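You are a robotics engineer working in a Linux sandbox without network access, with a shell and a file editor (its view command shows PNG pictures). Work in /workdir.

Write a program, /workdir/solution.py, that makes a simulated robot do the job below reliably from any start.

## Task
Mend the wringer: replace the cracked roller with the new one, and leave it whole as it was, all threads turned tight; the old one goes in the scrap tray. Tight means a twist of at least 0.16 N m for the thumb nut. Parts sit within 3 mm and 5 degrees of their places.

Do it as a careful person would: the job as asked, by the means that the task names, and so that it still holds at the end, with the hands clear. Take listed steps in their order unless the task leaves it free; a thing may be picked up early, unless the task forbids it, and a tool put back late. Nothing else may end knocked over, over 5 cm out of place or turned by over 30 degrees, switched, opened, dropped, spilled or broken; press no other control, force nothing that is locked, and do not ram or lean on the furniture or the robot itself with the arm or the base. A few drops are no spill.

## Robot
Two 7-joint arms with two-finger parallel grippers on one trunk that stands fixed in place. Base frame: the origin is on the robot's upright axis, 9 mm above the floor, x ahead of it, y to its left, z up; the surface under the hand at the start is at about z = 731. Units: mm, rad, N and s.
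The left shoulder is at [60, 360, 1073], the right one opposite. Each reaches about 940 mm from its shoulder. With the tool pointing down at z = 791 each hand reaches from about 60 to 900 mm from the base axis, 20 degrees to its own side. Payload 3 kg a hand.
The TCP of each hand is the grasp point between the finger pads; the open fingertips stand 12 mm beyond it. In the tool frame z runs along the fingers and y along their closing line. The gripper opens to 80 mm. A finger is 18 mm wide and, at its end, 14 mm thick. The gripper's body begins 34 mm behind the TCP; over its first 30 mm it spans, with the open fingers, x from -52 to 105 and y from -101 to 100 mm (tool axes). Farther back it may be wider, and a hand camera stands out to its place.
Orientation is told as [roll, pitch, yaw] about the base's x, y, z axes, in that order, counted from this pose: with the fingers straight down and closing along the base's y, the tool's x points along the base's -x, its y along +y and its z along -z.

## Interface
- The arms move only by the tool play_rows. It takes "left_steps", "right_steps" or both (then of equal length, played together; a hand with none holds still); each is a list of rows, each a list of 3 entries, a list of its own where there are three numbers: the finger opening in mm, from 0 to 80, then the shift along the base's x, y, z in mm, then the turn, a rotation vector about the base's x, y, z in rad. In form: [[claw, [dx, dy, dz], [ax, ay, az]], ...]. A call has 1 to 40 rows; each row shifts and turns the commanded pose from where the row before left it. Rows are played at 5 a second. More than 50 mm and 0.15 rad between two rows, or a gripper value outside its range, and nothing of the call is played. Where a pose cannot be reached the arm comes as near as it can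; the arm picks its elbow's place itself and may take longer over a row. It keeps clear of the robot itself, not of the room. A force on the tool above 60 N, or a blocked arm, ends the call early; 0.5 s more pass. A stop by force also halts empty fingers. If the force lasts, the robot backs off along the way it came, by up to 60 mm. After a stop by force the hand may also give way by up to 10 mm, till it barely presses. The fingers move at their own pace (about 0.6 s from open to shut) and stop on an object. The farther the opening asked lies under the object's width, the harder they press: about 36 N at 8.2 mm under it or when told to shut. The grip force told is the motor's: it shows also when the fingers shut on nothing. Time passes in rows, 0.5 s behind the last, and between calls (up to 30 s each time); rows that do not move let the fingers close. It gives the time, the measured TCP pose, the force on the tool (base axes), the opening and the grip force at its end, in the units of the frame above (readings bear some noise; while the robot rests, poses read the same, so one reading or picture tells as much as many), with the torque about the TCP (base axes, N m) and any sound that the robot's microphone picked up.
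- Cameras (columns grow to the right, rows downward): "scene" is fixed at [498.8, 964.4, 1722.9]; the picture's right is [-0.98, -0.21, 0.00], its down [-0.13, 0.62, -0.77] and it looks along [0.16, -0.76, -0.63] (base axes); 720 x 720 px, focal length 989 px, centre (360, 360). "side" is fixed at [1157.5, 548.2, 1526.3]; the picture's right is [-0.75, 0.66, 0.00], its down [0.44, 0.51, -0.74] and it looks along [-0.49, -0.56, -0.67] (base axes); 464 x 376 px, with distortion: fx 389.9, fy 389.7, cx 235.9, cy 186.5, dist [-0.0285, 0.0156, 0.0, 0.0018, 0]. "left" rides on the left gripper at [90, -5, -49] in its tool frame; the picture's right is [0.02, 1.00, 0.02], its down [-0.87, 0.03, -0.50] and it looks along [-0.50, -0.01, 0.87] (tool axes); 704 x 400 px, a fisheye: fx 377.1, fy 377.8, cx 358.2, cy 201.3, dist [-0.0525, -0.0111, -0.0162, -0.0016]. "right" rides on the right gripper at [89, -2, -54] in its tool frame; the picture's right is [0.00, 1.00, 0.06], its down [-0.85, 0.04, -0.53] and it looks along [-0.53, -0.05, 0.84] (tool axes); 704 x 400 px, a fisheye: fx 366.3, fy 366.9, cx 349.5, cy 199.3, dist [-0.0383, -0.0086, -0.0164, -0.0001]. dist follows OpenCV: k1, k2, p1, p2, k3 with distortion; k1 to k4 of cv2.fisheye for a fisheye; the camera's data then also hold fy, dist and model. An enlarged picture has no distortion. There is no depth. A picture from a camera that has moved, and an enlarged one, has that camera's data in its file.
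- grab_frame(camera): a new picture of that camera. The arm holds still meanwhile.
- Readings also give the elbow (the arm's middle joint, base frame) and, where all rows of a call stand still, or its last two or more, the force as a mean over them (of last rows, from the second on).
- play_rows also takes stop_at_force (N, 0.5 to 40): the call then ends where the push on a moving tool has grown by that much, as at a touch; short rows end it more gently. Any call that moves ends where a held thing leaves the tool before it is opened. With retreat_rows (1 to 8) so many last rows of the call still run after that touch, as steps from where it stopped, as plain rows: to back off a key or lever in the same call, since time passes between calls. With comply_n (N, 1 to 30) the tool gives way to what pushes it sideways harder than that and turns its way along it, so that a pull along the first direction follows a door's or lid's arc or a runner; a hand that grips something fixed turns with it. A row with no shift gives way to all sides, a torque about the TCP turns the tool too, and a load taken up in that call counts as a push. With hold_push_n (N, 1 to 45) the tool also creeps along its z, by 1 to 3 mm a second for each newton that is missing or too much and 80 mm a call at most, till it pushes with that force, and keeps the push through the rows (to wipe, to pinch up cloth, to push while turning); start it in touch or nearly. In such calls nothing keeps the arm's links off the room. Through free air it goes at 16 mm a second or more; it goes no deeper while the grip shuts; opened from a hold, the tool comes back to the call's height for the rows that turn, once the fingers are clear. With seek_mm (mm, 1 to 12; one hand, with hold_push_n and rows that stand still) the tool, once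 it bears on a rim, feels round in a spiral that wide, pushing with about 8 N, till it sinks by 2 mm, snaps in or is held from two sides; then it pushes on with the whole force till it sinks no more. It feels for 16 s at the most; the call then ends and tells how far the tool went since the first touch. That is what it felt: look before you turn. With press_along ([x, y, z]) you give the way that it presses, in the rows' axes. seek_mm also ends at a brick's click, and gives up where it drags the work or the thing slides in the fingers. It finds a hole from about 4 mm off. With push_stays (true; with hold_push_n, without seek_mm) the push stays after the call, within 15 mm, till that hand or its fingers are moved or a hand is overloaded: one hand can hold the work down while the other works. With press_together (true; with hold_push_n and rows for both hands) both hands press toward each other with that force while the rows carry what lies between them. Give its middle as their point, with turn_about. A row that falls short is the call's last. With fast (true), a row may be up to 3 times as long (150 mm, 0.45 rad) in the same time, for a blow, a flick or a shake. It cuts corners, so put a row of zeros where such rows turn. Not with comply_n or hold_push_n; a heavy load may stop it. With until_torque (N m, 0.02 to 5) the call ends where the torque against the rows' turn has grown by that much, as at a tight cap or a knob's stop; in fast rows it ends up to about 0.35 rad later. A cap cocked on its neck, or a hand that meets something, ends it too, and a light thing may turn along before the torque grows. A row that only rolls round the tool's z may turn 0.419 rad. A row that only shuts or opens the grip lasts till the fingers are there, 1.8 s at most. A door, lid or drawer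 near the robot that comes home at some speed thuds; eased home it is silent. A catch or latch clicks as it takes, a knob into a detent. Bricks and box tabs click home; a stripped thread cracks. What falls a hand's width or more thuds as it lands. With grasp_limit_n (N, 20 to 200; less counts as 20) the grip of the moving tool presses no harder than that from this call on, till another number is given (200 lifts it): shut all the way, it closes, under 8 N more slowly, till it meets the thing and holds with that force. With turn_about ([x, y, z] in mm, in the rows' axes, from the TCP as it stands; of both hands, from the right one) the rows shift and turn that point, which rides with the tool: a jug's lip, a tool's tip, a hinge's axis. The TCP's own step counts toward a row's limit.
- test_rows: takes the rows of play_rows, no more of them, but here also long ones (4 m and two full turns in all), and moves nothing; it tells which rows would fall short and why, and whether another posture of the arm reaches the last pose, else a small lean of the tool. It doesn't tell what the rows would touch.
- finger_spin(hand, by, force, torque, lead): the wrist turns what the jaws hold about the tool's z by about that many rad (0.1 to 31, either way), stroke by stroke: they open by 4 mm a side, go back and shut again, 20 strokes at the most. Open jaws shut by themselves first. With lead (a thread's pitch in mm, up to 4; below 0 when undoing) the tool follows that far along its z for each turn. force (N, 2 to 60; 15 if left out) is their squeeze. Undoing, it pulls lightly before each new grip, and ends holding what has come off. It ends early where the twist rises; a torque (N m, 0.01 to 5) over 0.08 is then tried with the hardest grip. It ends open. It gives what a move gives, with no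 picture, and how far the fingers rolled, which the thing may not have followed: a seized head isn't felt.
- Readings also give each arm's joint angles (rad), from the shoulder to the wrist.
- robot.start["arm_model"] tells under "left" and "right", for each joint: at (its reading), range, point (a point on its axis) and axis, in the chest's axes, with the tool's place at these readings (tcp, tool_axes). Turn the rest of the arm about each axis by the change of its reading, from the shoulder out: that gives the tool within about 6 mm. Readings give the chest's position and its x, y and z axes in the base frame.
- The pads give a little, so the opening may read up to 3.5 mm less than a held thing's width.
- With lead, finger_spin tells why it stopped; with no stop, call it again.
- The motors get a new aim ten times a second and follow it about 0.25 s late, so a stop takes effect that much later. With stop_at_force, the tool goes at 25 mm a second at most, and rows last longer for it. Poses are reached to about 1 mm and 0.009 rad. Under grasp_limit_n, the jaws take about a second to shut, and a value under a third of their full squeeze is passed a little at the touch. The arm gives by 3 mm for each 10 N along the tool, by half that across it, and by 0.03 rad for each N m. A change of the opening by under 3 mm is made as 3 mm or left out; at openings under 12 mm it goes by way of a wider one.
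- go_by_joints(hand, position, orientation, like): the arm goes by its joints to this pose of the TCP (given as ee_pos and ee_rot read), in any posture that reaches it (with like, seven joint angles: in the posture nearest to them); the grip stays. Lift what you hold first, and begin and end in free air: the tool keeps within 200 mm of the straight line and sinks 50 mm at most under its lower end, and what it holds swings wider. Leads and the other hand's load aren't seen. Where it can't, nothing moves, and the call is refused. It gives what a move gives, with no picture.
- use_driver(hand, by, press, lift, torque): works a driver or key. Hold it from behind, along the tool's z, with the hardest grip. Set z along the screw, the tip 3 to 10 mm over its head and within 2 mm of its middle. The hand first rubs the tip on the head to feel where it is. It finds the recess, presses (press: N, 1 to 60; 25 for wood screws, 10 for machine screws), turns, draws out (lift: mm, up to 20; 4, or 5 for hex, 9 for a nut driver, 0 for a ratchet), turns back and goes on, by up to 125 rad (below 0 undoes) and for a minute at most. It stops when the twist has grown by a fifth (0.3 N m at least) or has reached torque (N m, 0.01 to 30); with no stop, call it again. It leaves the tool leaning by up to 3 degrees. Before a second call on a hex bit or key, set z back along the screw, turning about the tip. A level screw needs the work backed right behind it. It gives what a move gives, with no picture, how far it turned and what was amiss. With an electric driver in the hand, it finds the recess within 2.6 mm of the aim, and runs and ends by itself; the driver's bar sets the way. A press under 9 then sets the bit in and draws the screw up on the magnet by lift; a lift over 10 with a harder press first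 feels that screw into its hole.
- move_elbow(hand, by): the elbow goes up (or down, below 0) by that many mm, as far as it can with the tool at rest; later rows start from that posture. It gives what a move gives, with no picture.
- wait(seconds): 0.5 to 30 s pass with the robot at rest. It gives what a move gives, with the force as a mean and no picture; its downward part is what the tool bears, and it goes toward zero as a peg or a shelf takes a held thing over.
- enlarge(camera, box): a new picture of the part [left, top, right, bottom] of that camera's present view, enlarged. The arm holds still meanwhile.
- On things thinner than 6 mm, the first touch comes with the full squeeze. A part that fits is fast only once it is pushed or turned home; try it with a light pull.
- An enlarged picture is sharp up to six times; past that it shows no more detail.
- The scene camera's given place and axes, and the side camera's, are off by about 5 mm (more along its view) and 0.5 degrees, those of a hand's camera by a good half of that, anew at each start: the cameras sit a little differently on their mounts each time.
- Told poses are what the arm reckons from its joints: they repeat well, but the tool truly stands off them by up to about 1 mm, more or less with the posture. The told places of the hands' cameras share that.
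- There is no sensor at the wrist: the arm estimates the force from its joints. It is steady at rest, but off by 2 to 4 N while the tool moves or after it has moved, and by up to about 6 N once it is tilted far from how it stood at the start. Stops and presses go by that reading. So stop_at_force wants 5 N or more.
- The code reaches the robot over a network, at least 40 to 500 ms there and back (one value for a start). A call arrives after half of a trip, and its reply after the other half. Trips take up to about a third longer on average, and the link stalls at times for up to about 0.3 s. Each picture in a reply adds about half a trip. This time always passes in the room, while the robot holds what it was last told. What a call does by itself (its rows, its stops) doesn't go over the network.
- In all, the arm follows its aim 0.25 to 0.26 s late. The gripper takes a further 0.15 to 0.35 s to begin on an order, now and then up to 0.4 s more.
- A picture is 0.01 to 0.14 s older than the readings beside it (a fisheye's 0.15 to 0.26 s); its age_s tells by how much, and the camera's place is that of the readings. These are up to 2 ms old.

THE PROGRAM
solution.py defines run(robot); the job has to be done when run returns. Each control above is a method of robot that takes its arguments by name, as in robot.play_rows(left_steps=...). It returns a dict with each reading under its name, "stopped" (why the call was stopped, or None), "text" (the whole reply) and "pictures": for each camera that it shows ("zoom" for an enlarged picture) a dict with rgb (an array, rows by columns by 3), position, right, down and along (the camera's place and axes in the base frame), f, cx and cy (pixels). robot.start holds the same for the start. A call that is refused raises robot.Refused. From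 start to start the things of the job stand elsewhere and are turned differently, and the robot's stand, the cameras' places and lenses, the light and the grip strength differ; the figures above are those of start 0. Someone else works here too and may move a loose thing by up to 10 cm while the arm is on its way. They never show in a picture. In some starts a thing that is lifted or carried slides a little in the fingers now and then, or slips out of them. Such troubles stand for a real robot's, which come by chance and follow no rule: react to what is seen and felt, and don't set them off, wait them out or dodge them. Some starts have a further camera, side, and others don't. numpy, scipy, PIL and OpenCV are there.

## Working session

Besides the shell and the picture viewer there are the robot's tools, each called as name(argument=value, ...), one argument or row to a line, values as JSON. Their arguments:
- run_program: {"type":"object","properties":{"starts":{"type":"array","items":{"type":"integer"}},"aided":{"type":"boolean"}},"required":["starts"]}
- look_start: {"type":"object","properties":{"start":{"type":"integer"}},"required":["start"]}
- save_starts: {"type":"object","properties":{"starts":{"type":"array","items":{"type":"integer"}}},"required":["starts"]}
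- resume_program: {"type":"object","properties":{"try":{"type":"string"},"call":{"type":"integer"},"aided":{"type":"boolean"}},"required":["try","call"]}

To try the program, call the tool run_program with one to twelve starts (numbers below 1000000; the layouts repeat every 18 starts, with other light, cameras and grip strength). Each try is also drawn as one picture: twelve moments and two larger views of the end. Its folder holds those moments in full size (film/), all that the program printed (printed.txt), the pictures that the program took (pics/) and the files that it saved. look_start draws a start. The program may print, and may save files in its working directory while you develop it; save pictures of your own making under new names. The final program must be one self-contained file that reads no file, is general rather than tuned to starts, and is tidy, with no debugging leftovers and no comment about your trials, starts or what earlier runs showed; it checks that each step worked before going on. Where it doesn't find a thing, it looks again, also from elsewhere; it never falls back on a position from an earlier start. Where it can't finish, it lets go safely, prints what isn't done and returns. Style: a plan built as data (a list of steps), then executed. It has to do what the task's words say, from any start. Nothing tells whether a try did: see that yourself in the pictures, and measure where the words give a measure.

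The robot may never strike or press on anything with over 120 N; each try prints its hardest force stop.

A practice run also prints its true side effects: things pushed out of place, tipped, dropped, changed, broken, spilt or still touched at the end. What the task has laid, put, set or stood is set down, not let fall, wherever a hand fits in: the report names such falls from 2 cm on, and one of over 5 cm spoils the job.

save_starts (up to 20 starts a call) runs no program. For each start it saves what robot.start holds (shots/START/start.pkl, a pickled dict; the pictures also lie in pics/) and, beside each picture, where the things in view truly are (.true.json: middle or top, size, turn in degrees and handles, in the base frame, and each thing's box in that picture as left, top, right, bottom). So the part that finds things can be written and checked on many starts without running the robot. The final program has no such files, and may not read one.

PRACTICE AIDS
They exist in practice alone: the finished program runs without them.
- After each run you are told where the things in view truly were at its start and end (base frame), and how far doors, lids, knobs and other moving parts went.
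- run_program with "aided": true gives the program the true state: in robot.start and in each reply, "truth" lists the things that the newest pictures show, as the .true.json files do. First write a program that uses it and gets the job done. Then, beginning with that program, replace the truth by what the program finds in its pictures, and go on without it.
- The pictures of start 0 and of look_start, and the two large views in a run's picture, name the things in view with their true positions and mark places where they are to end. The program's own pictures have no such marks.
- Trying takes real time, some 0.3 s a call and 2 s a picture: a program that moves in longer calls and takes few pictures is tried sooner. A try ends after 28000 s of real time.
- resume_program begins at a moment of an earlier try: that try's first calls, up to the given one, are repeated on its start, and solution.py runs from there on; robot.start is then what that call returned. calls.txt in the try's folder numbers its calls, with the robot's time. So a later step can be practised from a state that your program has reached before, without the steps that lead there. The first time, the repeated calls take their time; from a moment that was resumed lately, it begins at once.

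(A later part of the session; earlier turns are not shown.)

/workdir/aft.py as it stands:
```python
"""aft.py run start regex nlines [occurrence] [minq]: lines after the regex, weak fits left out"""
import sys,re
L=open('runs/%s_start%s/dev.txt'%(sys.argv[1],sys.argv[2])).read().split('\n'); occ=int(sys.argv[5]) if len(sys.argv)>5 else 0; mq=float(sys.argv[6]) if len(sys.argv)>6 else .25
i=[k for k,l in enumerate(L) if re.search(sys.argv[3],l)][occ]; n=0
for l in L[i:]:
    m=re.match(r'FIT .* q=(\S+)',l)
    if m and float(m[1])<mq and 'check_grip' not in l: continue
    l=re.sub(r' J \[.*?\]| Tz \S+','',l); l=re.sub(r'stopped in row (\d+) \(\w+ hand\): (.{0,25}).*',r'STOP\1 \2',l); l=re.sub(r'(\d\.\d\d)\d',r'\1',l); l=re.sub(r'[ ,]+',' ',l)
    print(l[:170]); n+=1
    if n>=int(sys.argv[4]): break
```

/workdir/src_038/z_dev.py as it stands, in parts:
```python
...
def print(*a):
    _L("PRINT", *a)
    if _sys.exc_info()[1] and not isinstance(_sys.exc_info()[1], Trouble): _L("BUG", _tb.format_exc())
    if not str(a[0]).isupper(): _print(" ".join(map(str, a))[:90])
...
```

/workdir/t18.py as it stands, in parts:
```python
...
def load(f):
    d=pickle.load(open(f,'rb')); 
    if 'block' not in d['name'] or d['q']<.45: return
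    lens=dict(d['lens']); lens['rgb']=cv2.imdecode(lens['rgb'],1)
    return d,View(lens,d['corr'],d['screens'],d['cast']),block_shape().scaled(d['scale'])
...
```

View /workdir/v/a.jpg

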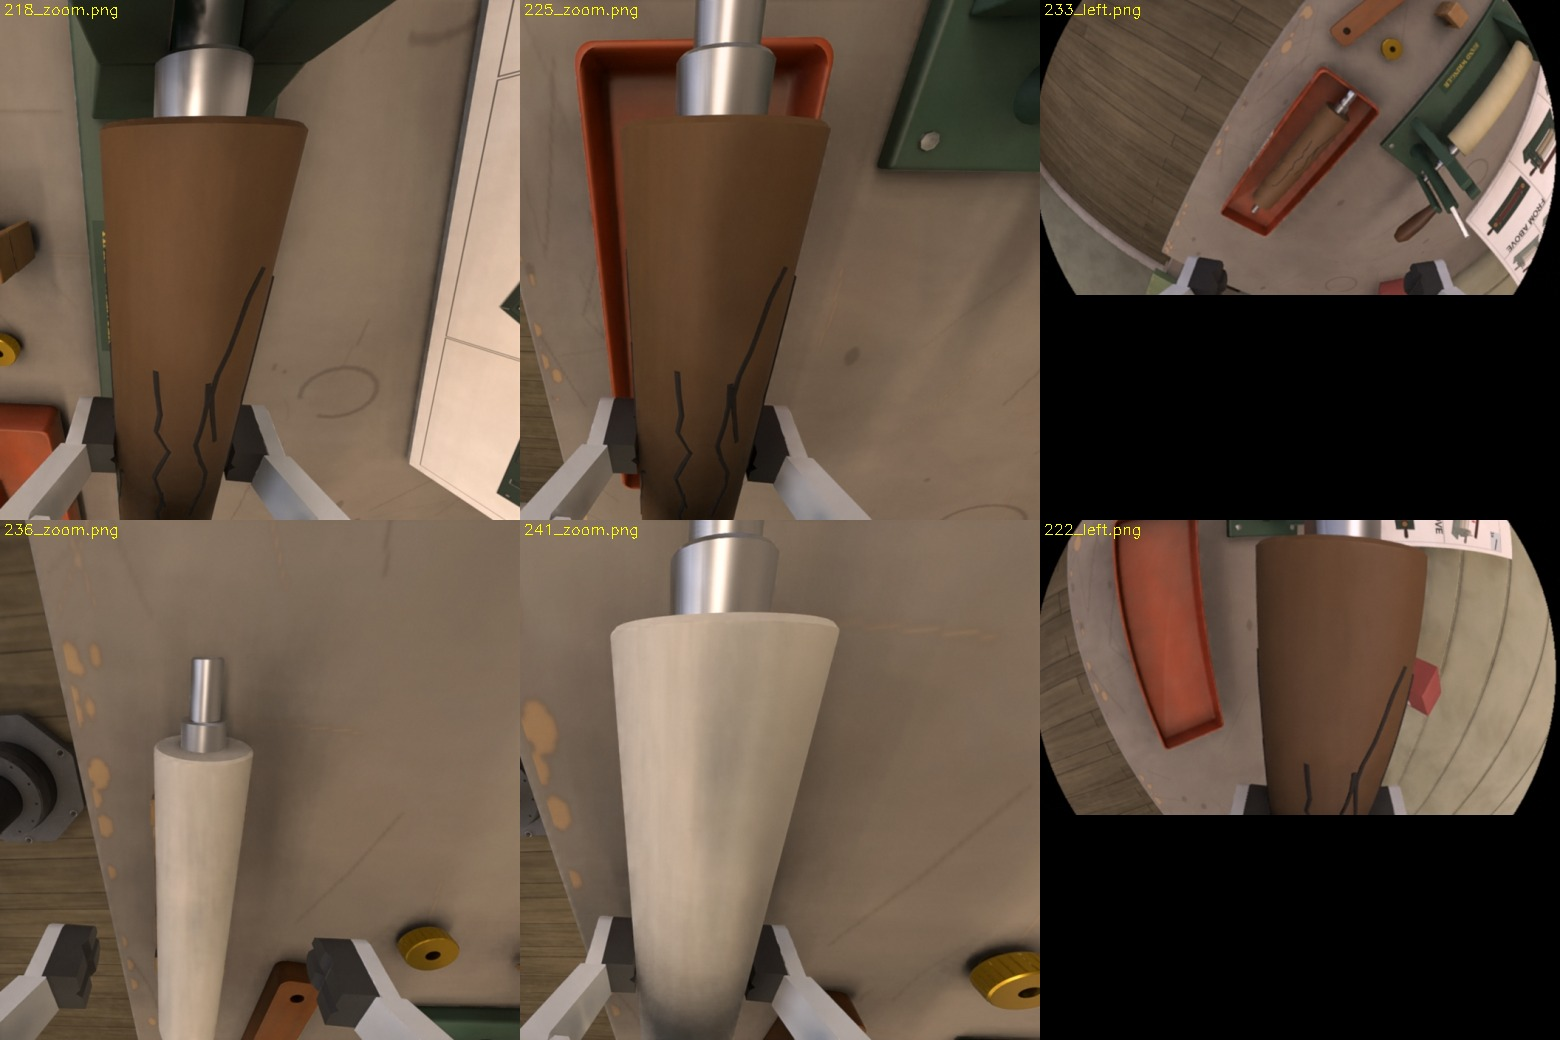

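```bash
cd /workdir && cat truth.py | head -30; cat dg.py; cat src/z_dev.py; cat res.py b_here.py; python - <<'E'
import json,glob
for d in sorted(glob.glob('shots/*')):
    th={}
    for f in glob.glob(d+'/pics/*.true.json')+glob.glob(d+'/*.true.json'):
        j=json.load(open(f))
        for t in (j if isinstance(j,list) else j.get('things',[])):
            th[t['name']]=t
    if 'scrap tray' in th and 'pressure bar' in th:
        k=max(th['pressure bar']['size'])/340
        print(d, round(k,3), th['scrap tray']['size'], round(max(th['scrap tray']['size'])/k,1), th.get('cracked roller',{}).get('size'))
E
```

```text
import json,numpy as np
def truth(s):
    seen={}
    import glob
    for f in glob.glob(f'/workdir/shots/{s}/pics/000_*.true.json'):
        for t in json.load(open(f))['things']:
            t={a:b for a,b in t.items() if a!='box'}
            seen[json.dumps(t)]=t
    out={}
    for t in seen.values(): out.setdefault(t['name'],[]).append(t)
    return out
if __name__=='__main__':
    import os
    for s in sorted(map(int,os.listdir('shots'))):
        T=truth(s)
        b=T['pressure bar'][0]; n=T.get('new roller',[{}])[0]; tr=[t for t in T['scrap tray'] if 'top' in t][0]
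        c=T.get('roller cradle',[{}])[0]
        print(s,'bar',b['centre'],b['size'][0],b['yaw'],'| new',n.get('centre'),n.get('yaw'),n.get('tilt'),'| cradle',c.get('centre'),c.get('yaw'),'| tray',tr['top'],tr['yaw'], T.get('wringer crank',[{}])[0].get('handles'), set(T)-{'pressure bar','new roller','scrap tray','roller cradle','wringer crank','thumb nut','bearing block','cracked roller'})
import sys,re,glob
run=int(sys.argv[1]); pat=sys.argv[2]; sts=sys.argv[3].split(',') if len(sys.argv)>3 and sys.argv[3]!='*' else None; w=int(sys.argv[4]) if len(sys.argv)>4 else 150
for f in sorted(glob.glob('/workdir/runs/%03d_start*/dev.txt'%run),key=lambda f:int(f.split('start')[1].split('/')[0])):
    st=f.split('start')[1].split('/')[0]
    if sts and st not in sts: continue
    for l in open(f):
        if re.search(pat,l): print(st,re.sub(r'\s+',' ',l.replace(',','').replace('PRINT ','')).replace('[ ','[').replace(' ]',']').replace('-0. ','0 ').replace('0. ','0 ')[:w])


# ================= development only
import pickle as _pk, time as _tm, sys as _sys, traceback as _tb
np.set_printoptions(precision=2, suppress=True, linewidth=200)
_log = open("dev.txt", "w"); _n = [0]; _S = {}
def _L(*a):
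    _print(*a, file=_log, flush=True)
_print = print
def print(*a):
    _L("PRINT", *a)
    if _sys.exc_info()[1] and not isinstance(_sys.exc_info()[1], Trouble): _L("BUG", _tb.format_exc())
    if not str(a[0]).isupper(): _print(" ".join(map(str, a))[:90])
_fit = fit
def fit(view, shape, pose, ways, spans):
    t = _tm.process_time(); p, q = _fit(view, shape, pose, ways, spans); _n[0] += 1
    name = next((k for k, v in _S["job"].parts.items() if v.shape is shape), "?"); who = _sys._getframe(1).f_code.co_name.replace("<genexpr>", "fit_lying")
    g = gap(np.eye(4), inv(pose) @ p); tr = ""
    key = {"nut": "thumb nut", "block": "bearing block", "bar": "pressure bar", "old roller": "cracked roller", "new roller": "new roller"}.get(name.replace("left ", "").replace("right ", ""))
    c = apply(p, (shape.low + shape.high) / 2); T = [t_ for t_ in _S.get("truth") or [] if t_["name"] == key]
    if T:
        b = min(T, key=lambda t_: norm(np.array(t_["centre"]) - c)); tr = f"err {c - b['centre']} tilt {b.get('tilt')} yaw {b.get('yaw')}/{np.degrees(heading(p)):.0f}"
    _L(f"FIT {_n[0]} {who} {name} q={q:.2f} d={g[:3]} {np.degrees(g[3:])} at {place(p)} {tr} {_tm.process_time() - t:.1f}s")
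    lens = dict(view.lens); lens["rgb"] = cv2.imencode(".jpg", lens["rgb"], [cv2.IMWRITE_JPEG_QUALITY, 96])[1]
    _pk.dump(dict(lens=lens, corr=inv(view.told) @ view.pose, screens=view.screens, cast=view.cast, name=name, who=who, scale=_S["job"].wringer.scale, pose=pose, ways=ways, spans=spans, p=p, q=q, truth=T, hand=_S["job"].arm.pose), open(f"fit{_n[0]:03d}.pkl", "wb"))
    return p, q
class _R:
    def __init__(s, r): s.r = r; s.start = r.start; s.Refused = r.Refused; s.n = 0
    def __getattr__(s, name):
        def call(**k):
            r = getattr(s.r, name)(**k); s.n += 1
            if name in ("enlarge", "grab_frame"): _S["truth"] = r.get("truth")
            if "time" in r: _S["t"] = r["time"]
            if name in ("go_by_joints", "move_elbow"): _L("UNTWIST", name, k["hand"], r[k["hand"] + "_joint angles"], r["stopped"])
            if name == "play_rows":
                h = "left" if "left_steps" in k else "right"
                extra = [l for l in r["text"].split("\n") if not l.startswith(("left_", "right_", "chest", "time", "right joints", "left joints"))]
                _L(f" c{s.n} t{r['time']} {h[0]} {len(k[h + '_steps'])} {_sys._getframe(2).f_code.co_name}", r[h + "_ee_pos"], r[h + "_ee_rot"], "F", r[h + "_contact_force"], "Tz", r[h + "_torque"][2], "w", r[h + "_grip_width"], r[h + "_finger_force"], "J", np.round(r[h + "_joint angles"], 1), *[e[:170] for e in extra])
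            return r
        return call
def _wrap(name, after):
    f = getattr(Job, name)
    def g(self, *a, **k):
        r = f(self, *a, **k); _L(name.upper(), *after(self, r, *a)); return r
    setattr(Job, name, g)
_wrap("slide_in", lambda s, r, t, e: (s.load.name, gap(t, s.arm.pose).round(3)))
_wrap("choose_grasp", lambda s, r, p, g: (p.name, r[0].name, gap(np.eye(4), r[1]), r[2]))
_wrap("free_place", lambda s, r: (s.load.name, gap(np.eye(4), r)))
_wrap("set_down", lambda s, r, *a: (s.load.name, "%.1f" % r))
_Job_init = Job.__init__
def _init(self, robot): _S["job"] = self; _Job_init(self, robot)
Job.__init__ = _init
def _state(job):
    arms = [{k: getattr(a, k) for k in ("aim", "opening", "correction", "gauged", "cast", "mount")} | {"lens": {**a.lens, "rgb": a.lens["rgb"].shape}} for a in job.arms]
    parts = {n: {k: (v.name if k == "arm" and v else v) for k, v in vars(p).items() if k not in ("shape", "failures", "tried")} for n, p in job.parts.items()}
    return dict(W=job.wringer.pose, k=job.wringer.scale, vacant=job.vacant, arms=arms, parts=parts, arm=job.arm.name, call=job.robot.n)
def _restore(robot, blob):
    import base64, zlib
    s = _pk.loads(zlib.decompress(base64.b64decode(blob)))
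    robot.start = dict(robot.wait(seconds=0.5)); robot.start["pictures"] = {h: {**a["lens"], "rgb": np.zeros(a["lens"]["rgb"], np.uint8)} for h, a in zip(HANDS, s["arms"])}
    job = Job(robot); job.wringer = Wringer(s["W"], s["k"]); job.parts = job.wringer.parts(); job.vacant = s["vacant"]; job.arm = job.arms[HANDS.index(s["arm"])]
    for a, d in zip(job.arms, s["arms"]): vars(a).update({k: v for k, v in d.items() if k != "lens"})
    for n, d in s["parts"].items():
        vars(job.parts[n]).update(d); job.parts[n].arm = d["arm"] and job.arms[HANDS.index(d["arm"])]
    return job
def _go_on(job, first):
    for step in PLAN[list(map(title, PLAN)).index(first):]:
        if not carry_out(job, step): return carry_out(job, PLAN[-1])
_carry = carry_out
def carry_out(job, step):
    if job.wringer: _pk.dump(_state(job), open(f"state_{title(step).replace(' ', '_')}.pkl", "wb"))
    _L("STEP", title(step), "call", job.robot.n, "t", _S.get("t")); ok = _carry(job, step)
    if step[0] is Job.find_wringer and ok:
        _L("W", place(job.wringer.pose), np.degrees(heading(job.wringer.pose)), "k %.4f" % job.wringer.scale, *[gap(np.eye(4), a.correction) * [1, 1, 1, 57, 57, 57] for a in job.arms])
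        for p in job.parts.values():
            if p.arm: _L("  ", p.name, p.arm.name, p.arm.angles(p.seat @ p.grasp), "%.0f" % p.arm.stretch(p.seat @ p.grasp))
    if step[0] is Job.survey_bench and ok: cv2.imwrite("vacant.png", job.vacant.astype(np.uint8) * 255)
    return ok and title(step) != _STOP
_run = run
def run(robot):
    try: _run(_R(robot))
    except Exception: _L(_tb.format_exc()); _print(_tb.format_exc()[-600:])
    _L("END", _S.get("t"))
"""res.py statefile 'first step' [stop-title [body.py]] -> builds solution.py for resume_program"""
import sys,pickle,base64,zlib,os,subprocess
raw=open(sys.argv[1],'rb').read(); print('call',pickle.loads(raw)['call'])
body=open(sys.argv[4]).read() if len(sys.argv)>4 else 'def _body(job): pass\n'
open('/tmp/extra.py','w').write('_BLOB = %r\n%sdef _run(robot):\n    job = _restore(robot, _BLOB); _body(job); _go_on(job, %r)\n'%(base64.b64encode(zlib.compress(raw)).decode(),body,sys.argv[2]))
subprocess.run(['python','/workdir/build.py','dev',sys.argv[3] if len(sys.argv)>3 else 'none','/tmp/extra.py'])
def _body(job):
    for a in job.arms: a.aim = a.pose; a.opening = a.width
PATIENCE = 500
shots/0 0.935 [290.0, 94.0, 28.0] 310.1 [249.0, 37.0, 37.0]
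shots/1 0.988 [306.0, 99.0, 30.0] 309.6 [263.0, 39.0, 39.0]
shots/10 0.944 [292.0, 94.0, 28.0] 309.3 [251.0, 38.0, 38.0]
shots/11 0.938 [283.0, 86.0] 301.6 [249.0, 37.0, 37.0]
shots/12 0.947 [294.0, 95.0, 28.0] 310.4 [252.0, 38.0, 38.0]
shots/13 0.924 [287.0, 92.0, 28.0] 310.8 [246.0, 37.0, 37.0]
shots/14 0.982 [305.0, 98.0, 30.0] 310.5 [262.0, 39.0, 39.0]
shots/15 0.95 [295.0, 95.0, 29.0] 310.5 [253.0, 38.0, 38.0]
shots/16 0.929 [288.0, 93.0, 28.0] 309.9 [247.0, 37.0, 37.0]
shots/17 0.944 [285.0, 87.0] 301.9 [251.0, 38.0, 38.0]
shots/18 0.935 [290.0, 94.0, 28.0] 310.1 [249.0, 37.0, 37.0]
shots/19 0.988 [306.0, 99.0, 30.0] 309.6 [263.0, 39.0, 39.0]
shots/2 0.926 [288.0, 93.0, 28.0] 310.9 [247.0, 37.0, 37.0]
shots/20 0.926 [288.0, 93.0, 28.0] 310.9 [247.0, 37.0, 37.0]
shots/21 0.938 [283.0, 86.0] 301.6 [249.0, 38.0, 38.0]
shots/22 0.982 [296.0, 90.0] 301.3 [261.0, 39.0, 39.0]
shots/23 0.935 [283.0, 86.0] 302.6 [249.0, 37.0, 37.0]
shots/24 0.926 [287.0, 93.0, 28.0] 309.8 [246.0, 37.0, 37.0]
shots/25 0.991 [299.0, 91.0] 301.7 [264.0, 40.0, 40.0]
shots/26 0.979 [304.0, 98.0, 29.0] 310.4 [261.0, 39.0, 39.0]
shots/27 0.982 [305.0, 98.0, 30.0] 310.5 [262.0, 39.0, 39.0]
shots/28 0.944 [285.0, 87.0] 301.9 [251.0, 38.0, 38.0]
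shots/29 0.938 [290.0, 94.0, 28.0] 309.1 [249.0, 37.0, 37.0]
shots/3 0.938 [283.0, 86.0] 301.6 [249.0, 38.0, 38.0]
shots/30 0.947 [294.0, 95.0, 28.0] 310.4 [252.0, 38.0, 38.0]
shots/31 0.924 [279.0, 85.0] 302.1 [246.0, 37.0, 37.0]
shots/32 0.982 [297.0, 91.0] 302.3 [262.0, 39.0, 39.0]
shots/33 0.95 [287.0, 87.0] 302.1 [253.0, 38.0, 38.0]
shots/34 0.929 [288.0, 93.0, 28.0] 309.9 [247.0, 37.0, 37.0]
shots/35 0.944 [292.0, 94.0, 28.0] 309.3 [251.0, 38.0, 38.0]
shots/4 0.982 [304.0, 98.0, 29.0] 309.5 [261.0, 39.0, 39.0]
shots/49 0.924 [279.0, 85.0] 302.1 [246.0, 37.0, 37.0]
shots/5 0.935 [283.0, 86.0] 302.6 [249.0, 37.0, 37.0]
shots/6 0.926 [287.0, 93.0, 28.0] 309.8 [246.0, 37.0, 37.0]
shots/67 0.924 [279.0, 85.0] 302.1 [246.0, 37.0, 37.0]
shots/7 0.991 [299.0, 91.0] 301.7 [264.0, 40.0, 40.0]
shots/8 0.979 [296.0, 90.0] 302.2 [261.0, 39.0, 39.0]
shots/9 0.982 [305.0, 98.0, 30.0] 310.5 [262.0, 39.0, 39.0]
```

```bash
cd /workdir && python aft.py 025 121 'scrap old' 40 | cut -c1-220; grep -n "def lower" -B2 -A14 src/d_*.py; grep -n "def feel" -A16 src/d_*.py; sed -n 1,50p src/e_things.py
```

```text
STEP scrap old roller call 192 t 407.2
 c193 t411.6 l 16 move [635.1 472.6 903.2] [-0.00 0.08 -0.86] F [-1.7 -0.1 1.7] w 69.9 0.1
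 c194 t413.0 l 1 move [634.9 472.4 897.2] [-0.00 0.08 -0.86] F [-2.9 0.6 0.9] w 52.8 0.0
 c195 t416.0 l 12 feel [635.9 472.4 852.8] [-0.00 0.08 -0.86] F [-1.3 -0.3 0.5] w 52.8 0.1
 c196 t418.0 l 2 jaws [635.7 472.5 852.6] [-0.00 0.08 -0.86] F [-1.5 -0.1 0.4] w 35.9 44.9
FIT 24 check_grip old roller q=0.70 d=[ 0. -0.3 -0.15] [-0. 0. -0.22] at [635.38 472.39 850.34] 0.3s
 c198 t421.2 l 10 feel [636.1 472.8 899.8] [-0.00 0.08 -0.86] F [-1.3 -0.5 -4.1] w 35.9 45.1
 c199 t424.6 l 10 move [707.8 176.0 1003.1] [0.71 0.00 -0.86] F [-0.7 -0.1 -4.7] w 35.9 44.7
FIT 25 fit_lying tray q=0.85 d=[12.95 0.56 0. ] [ 0. 0. -0.74] at [705.94 179.27 743.64] 0.5s
 c202 t431.2 l 14 move [706.3 179.4 831.2] [-0.00 0.08 -0.85] F [-0.8 1.7 -2.8] w 35.9 45.1
FIT 26 check_grip old roller q=0.87 d=[ 0.77 -0.25 0.54] [ 0. -0.38 -0. ] at [706.2 178.54 829.48] 0.4s
 c205 t434.2 l 3 move [706.4 179.4 807.0] [-0.00 0.08 -0.85] F [-0.8 -0.2 -1.6] w 35.9 44.2
 c206 t438.8 l 21 feel [706.5 178.7 768.0] [0.00 0.08 -0.85] F [-1.3 0.4 -2.5] w 35.9 45.1 STOP20 the force on the tool cha
SET_DOWN old roller 0.1
 c208 t441.4 l 2 jaws [705.6 179.3 768.1] [0.00 0.08 -0.85] F [-0.2 -0.1 1.0] w 50.9 0.1
 c209 t442.5 l 2 move [705.5 178.3 812.6] [0.00 0.08 -0.85] F [-1.3 0.2 0.0] w 50.9 0.1
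 c210 t445.1 l 10 move [605.8 184.7 1007.6] [-0.00 0.00 -0.27] F [-0.9 -0.6 1.7] w 80.0 0.1
FIT 27 fit_lying tray q=0.92 d=[7.9 1.55 0. ] [ 0. 0. -0.96] at [708.58 174.85 743.64] 0.4s
STEP install new roller call 213 t 446.3
CHOOSE_GRASP new roller left [0. 0. 3. 0. 0.08 0. ] True
 c214 t454.3 l 20 move [281.9 590.3 818.5] [-0.00 0.08 -0.94] F [-2.0 0.0 1.4] w 69.9 0.1
FIT 28 fit_lying new roller q=0.45 d=[-0.44 0.86 0. ] [-0. 0. -0.07] at [304.51 558.26 766.09] 0.7s
FIT 29 fit_lying new roller q=0.43 d=[ 0.16 -0.01 1.28] [-0.02 0.51 0.02] at [304.43 558.4 767.38] 1.8s
 c217 t459.6 l 1 move [304.2 558.7 814.9] [-0.00 0.07 -0.94] F [-1.0 -1.3 -0.6] w 52.8 0.1
 c218 t462.6 l 12 feel [303.8 558.8 769.5] [-0.00 0.07 -0.94] F [-1.7 -1.0 0.1] w 52.8 0.1
 c219 t464.6 l 2 jaws [303.9 558.8 769.6] [-0.00 0.07 -0.94] F [-1.6 -1.1 -0.1] w 36.3 45.0
FIT 30 check_grip new roller q=0.70 d=[-0. -0.36 0.59] [ 0. 0. -0.12] at [303.98 558.08 767.97] 0.5s
 c221 t466.9 l 5 feel [303.2 558.4 789.6] [-0.00 0.07 -0.94] F [-1.6 -1.1 -4.9] w 36.3 44.8
 c222 t471.2 l 18 move [634.4 473.3 904.0] [0.0 0.08 -0.86] F [-2.0 1.6 -2.4] w 36.3 44.8
FIT 31 check_grip new roller q=0.67 d=[ 0.5 0.52 -0.9 ] [0. 0.53 0. ] at [635.03 472.56 901.06] 0.5s
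 c225 t474.2 l 2 move [634.3 473.3 888.5] [-0.00 0.08 -0.86] F [-2.1 1.2 -2.7] w 36.3 44.7
 c226 t479.8 l 25 slide_in [635.6 471.7 879.6] [0.00 0.08 -0.86] F [-4.2 0.7 -3.6] w 36.3 45.0
 c227 t483.6 l 18 feel [634.6 473.3 852.3] [0.00 0.07 -0.86] F [-0.8 -1.0 -3.3] w 36.3 44.8 STOP15 the force on the tool cha
SLIDE_IN new roller [-0.29 0.16 0.18 -0.01 -0.01 0. ]
FIT 32 check_grip new roller q=0.65 d=[ 0.45 0.57 -0.69] [ 0. 0.5 -0. ] at [635.77 472.52 849.98] 0.5s
 c230 t486.9 l 2 jaws [635.1 473.2 851.9] [-0.00 0.08 -0.86] F [-1.0 0.8 0.2] w 51.3 0.1
 c231 t488.0 l 2 move [635.1 472.9 897.0] [-0.00 0.08 -0.86] F [-0.1 -1.0 -0.2] w 51.3 0.0
STEP install left block call 231 t 488.0
CHOOSE_GRASP left block left [0. 0. 8.4 0. 0. 3.14] True
 c232 t491.6 l 15 move [424.1 705.1 838.9] [-0.00 0.00 -0.85] F [-1.9 -0.2 2.7] w 70.3 0.0
194-        return nudged(target, gap(self.pose, self.aim) * [1, 1, 0, 1, 1, 1])
195-
196:    def lower(self, target):
197-        """Come down till something bears the hand, gently near the target. Tells whether something does."""
198-        heights = [*np.arange(self.aim[2, 3] - target[2, 3] - 1, 4, -3), *np.arange(3, -5, -1.2), -7, -10, -13]
199-        return self.feel(*[raised(target, z) for z in heights], force=7)
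200-
201-    def jaws(self, opening, **options):
202-        self.opening = opening
203-        self.load_width = None
204-        self.play([self.aim] * 2, **options)
205-        self.steady = True
206-
207-    def screens(self):
208-        """What the hand hides from its own camera: the two fingers and the gripper's body."""
209-        inner = self.width / 2
210-        fingers = [np.vstack([box([-10, 10], [s * (inner - 0.5), s * (inner + 15)], [-13.3, 8]),
187:    def feel(self, *targets, force=8.0, pace=5.0):
188-        """Move till something is touched. Tells whether something was."""
189-        return not self.play(self.path(targets, pace), stop_at_force=force)
190-
191-    def hover(self, target, height):
192-        """Go to that height over the target. Gives the aim that makes up for the arm's sideways lag there."""
193-        self.move(raised(target, height), pace=12)
194-        return nudged(target, gap(self.pose, self.aim) * [1, 1, 0, 1, 1, 1])
195-
196-    def lower(self, target):
197-        """Come down till something bears the hand, gently near the target. Tells whether something does."""
198-        heights = [*np.arange(self.aim[2, 3] - target[2, 3] - 1, 4, -3), *np.arange(3, -5, -1.2), -7, -10, -13]
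199-        return self.feel(*[raised(target, z) for z in heights], force=7)
200-
201-    def jaws(self, opening, **options):
202-        self.opening = opening
203-        self.load_width = None
# ---------------------------------------------------------------- the things

LEVEL = freedoms([X, Y], [UP])
QUARTERS = np.arange(4) * np.pi / 2
MAKESHIFT = 2.0     # the cost from which on a grasp serves only to lay a part elsewhere


class Part:
    """A thing with a shape and a pose; one that belongs in the wringer also has a seat and an arm that serves it."""

    round = False           # about its z
    end = 0.0               # how far from the middle its end is, if the hand that holds it cannot see that far
    entry = 0.0             # how far over its seat it enters its guides
    certain = 0.5           # the sureness of a fit that ends a search for it
    doubles = ()            # the kinds of things that could be taken for it
    rests = (np.eye(4),)    # the ways in which it can lie on the bench, the proper one first

    def __init__(self, name, shape, scale, seat=None):
        self.name, self.shape, self.scale = name, shape.scaled(scale), scale
        self.end, self.entry = self.end * scale, self.entry * scale
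        self.seat = self.pose = seat
        self.seated = seat is not None
        self.handled = False    # it has been out of its seat
        self.astray = False     # it may not lie as its pose says
        self.width = self.shape.high[1] - self.shape.low[1]
        self.foot = -self.shape.low[2]
        self.arm = self.grasp = None
        self.failures = []      # arms and grasps that did not get it
        self.tried = []         # points of the doubtful places where it has been sought

    def girth(self, grasp):
        """Its width between the fingers."""
        return np.ptp(self.shape.corners @ grasp[:3, 1])

    def symmetries(self):
        """Turns that leave the part as it is."""
        return [np.eye(4)]

    def lookalikes(self):
        """The turns among which a picture has to decide when the part is found lying about."""
        return [np.eye(4)]

    def patch(self):
        """The level, length and width of the patch of colour that it makes on the bench."""
        length, width, height = np.ptp(self.shape.solids[0], axis=0)
        return height / 2, length, width

    def resting(self, point, turned, z):
        """The pose in which the part, so turned, rests on the level z with its middle over the point."""
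        pose = shift(*point) @ turned @ shift(*-self.shape.middle)
```

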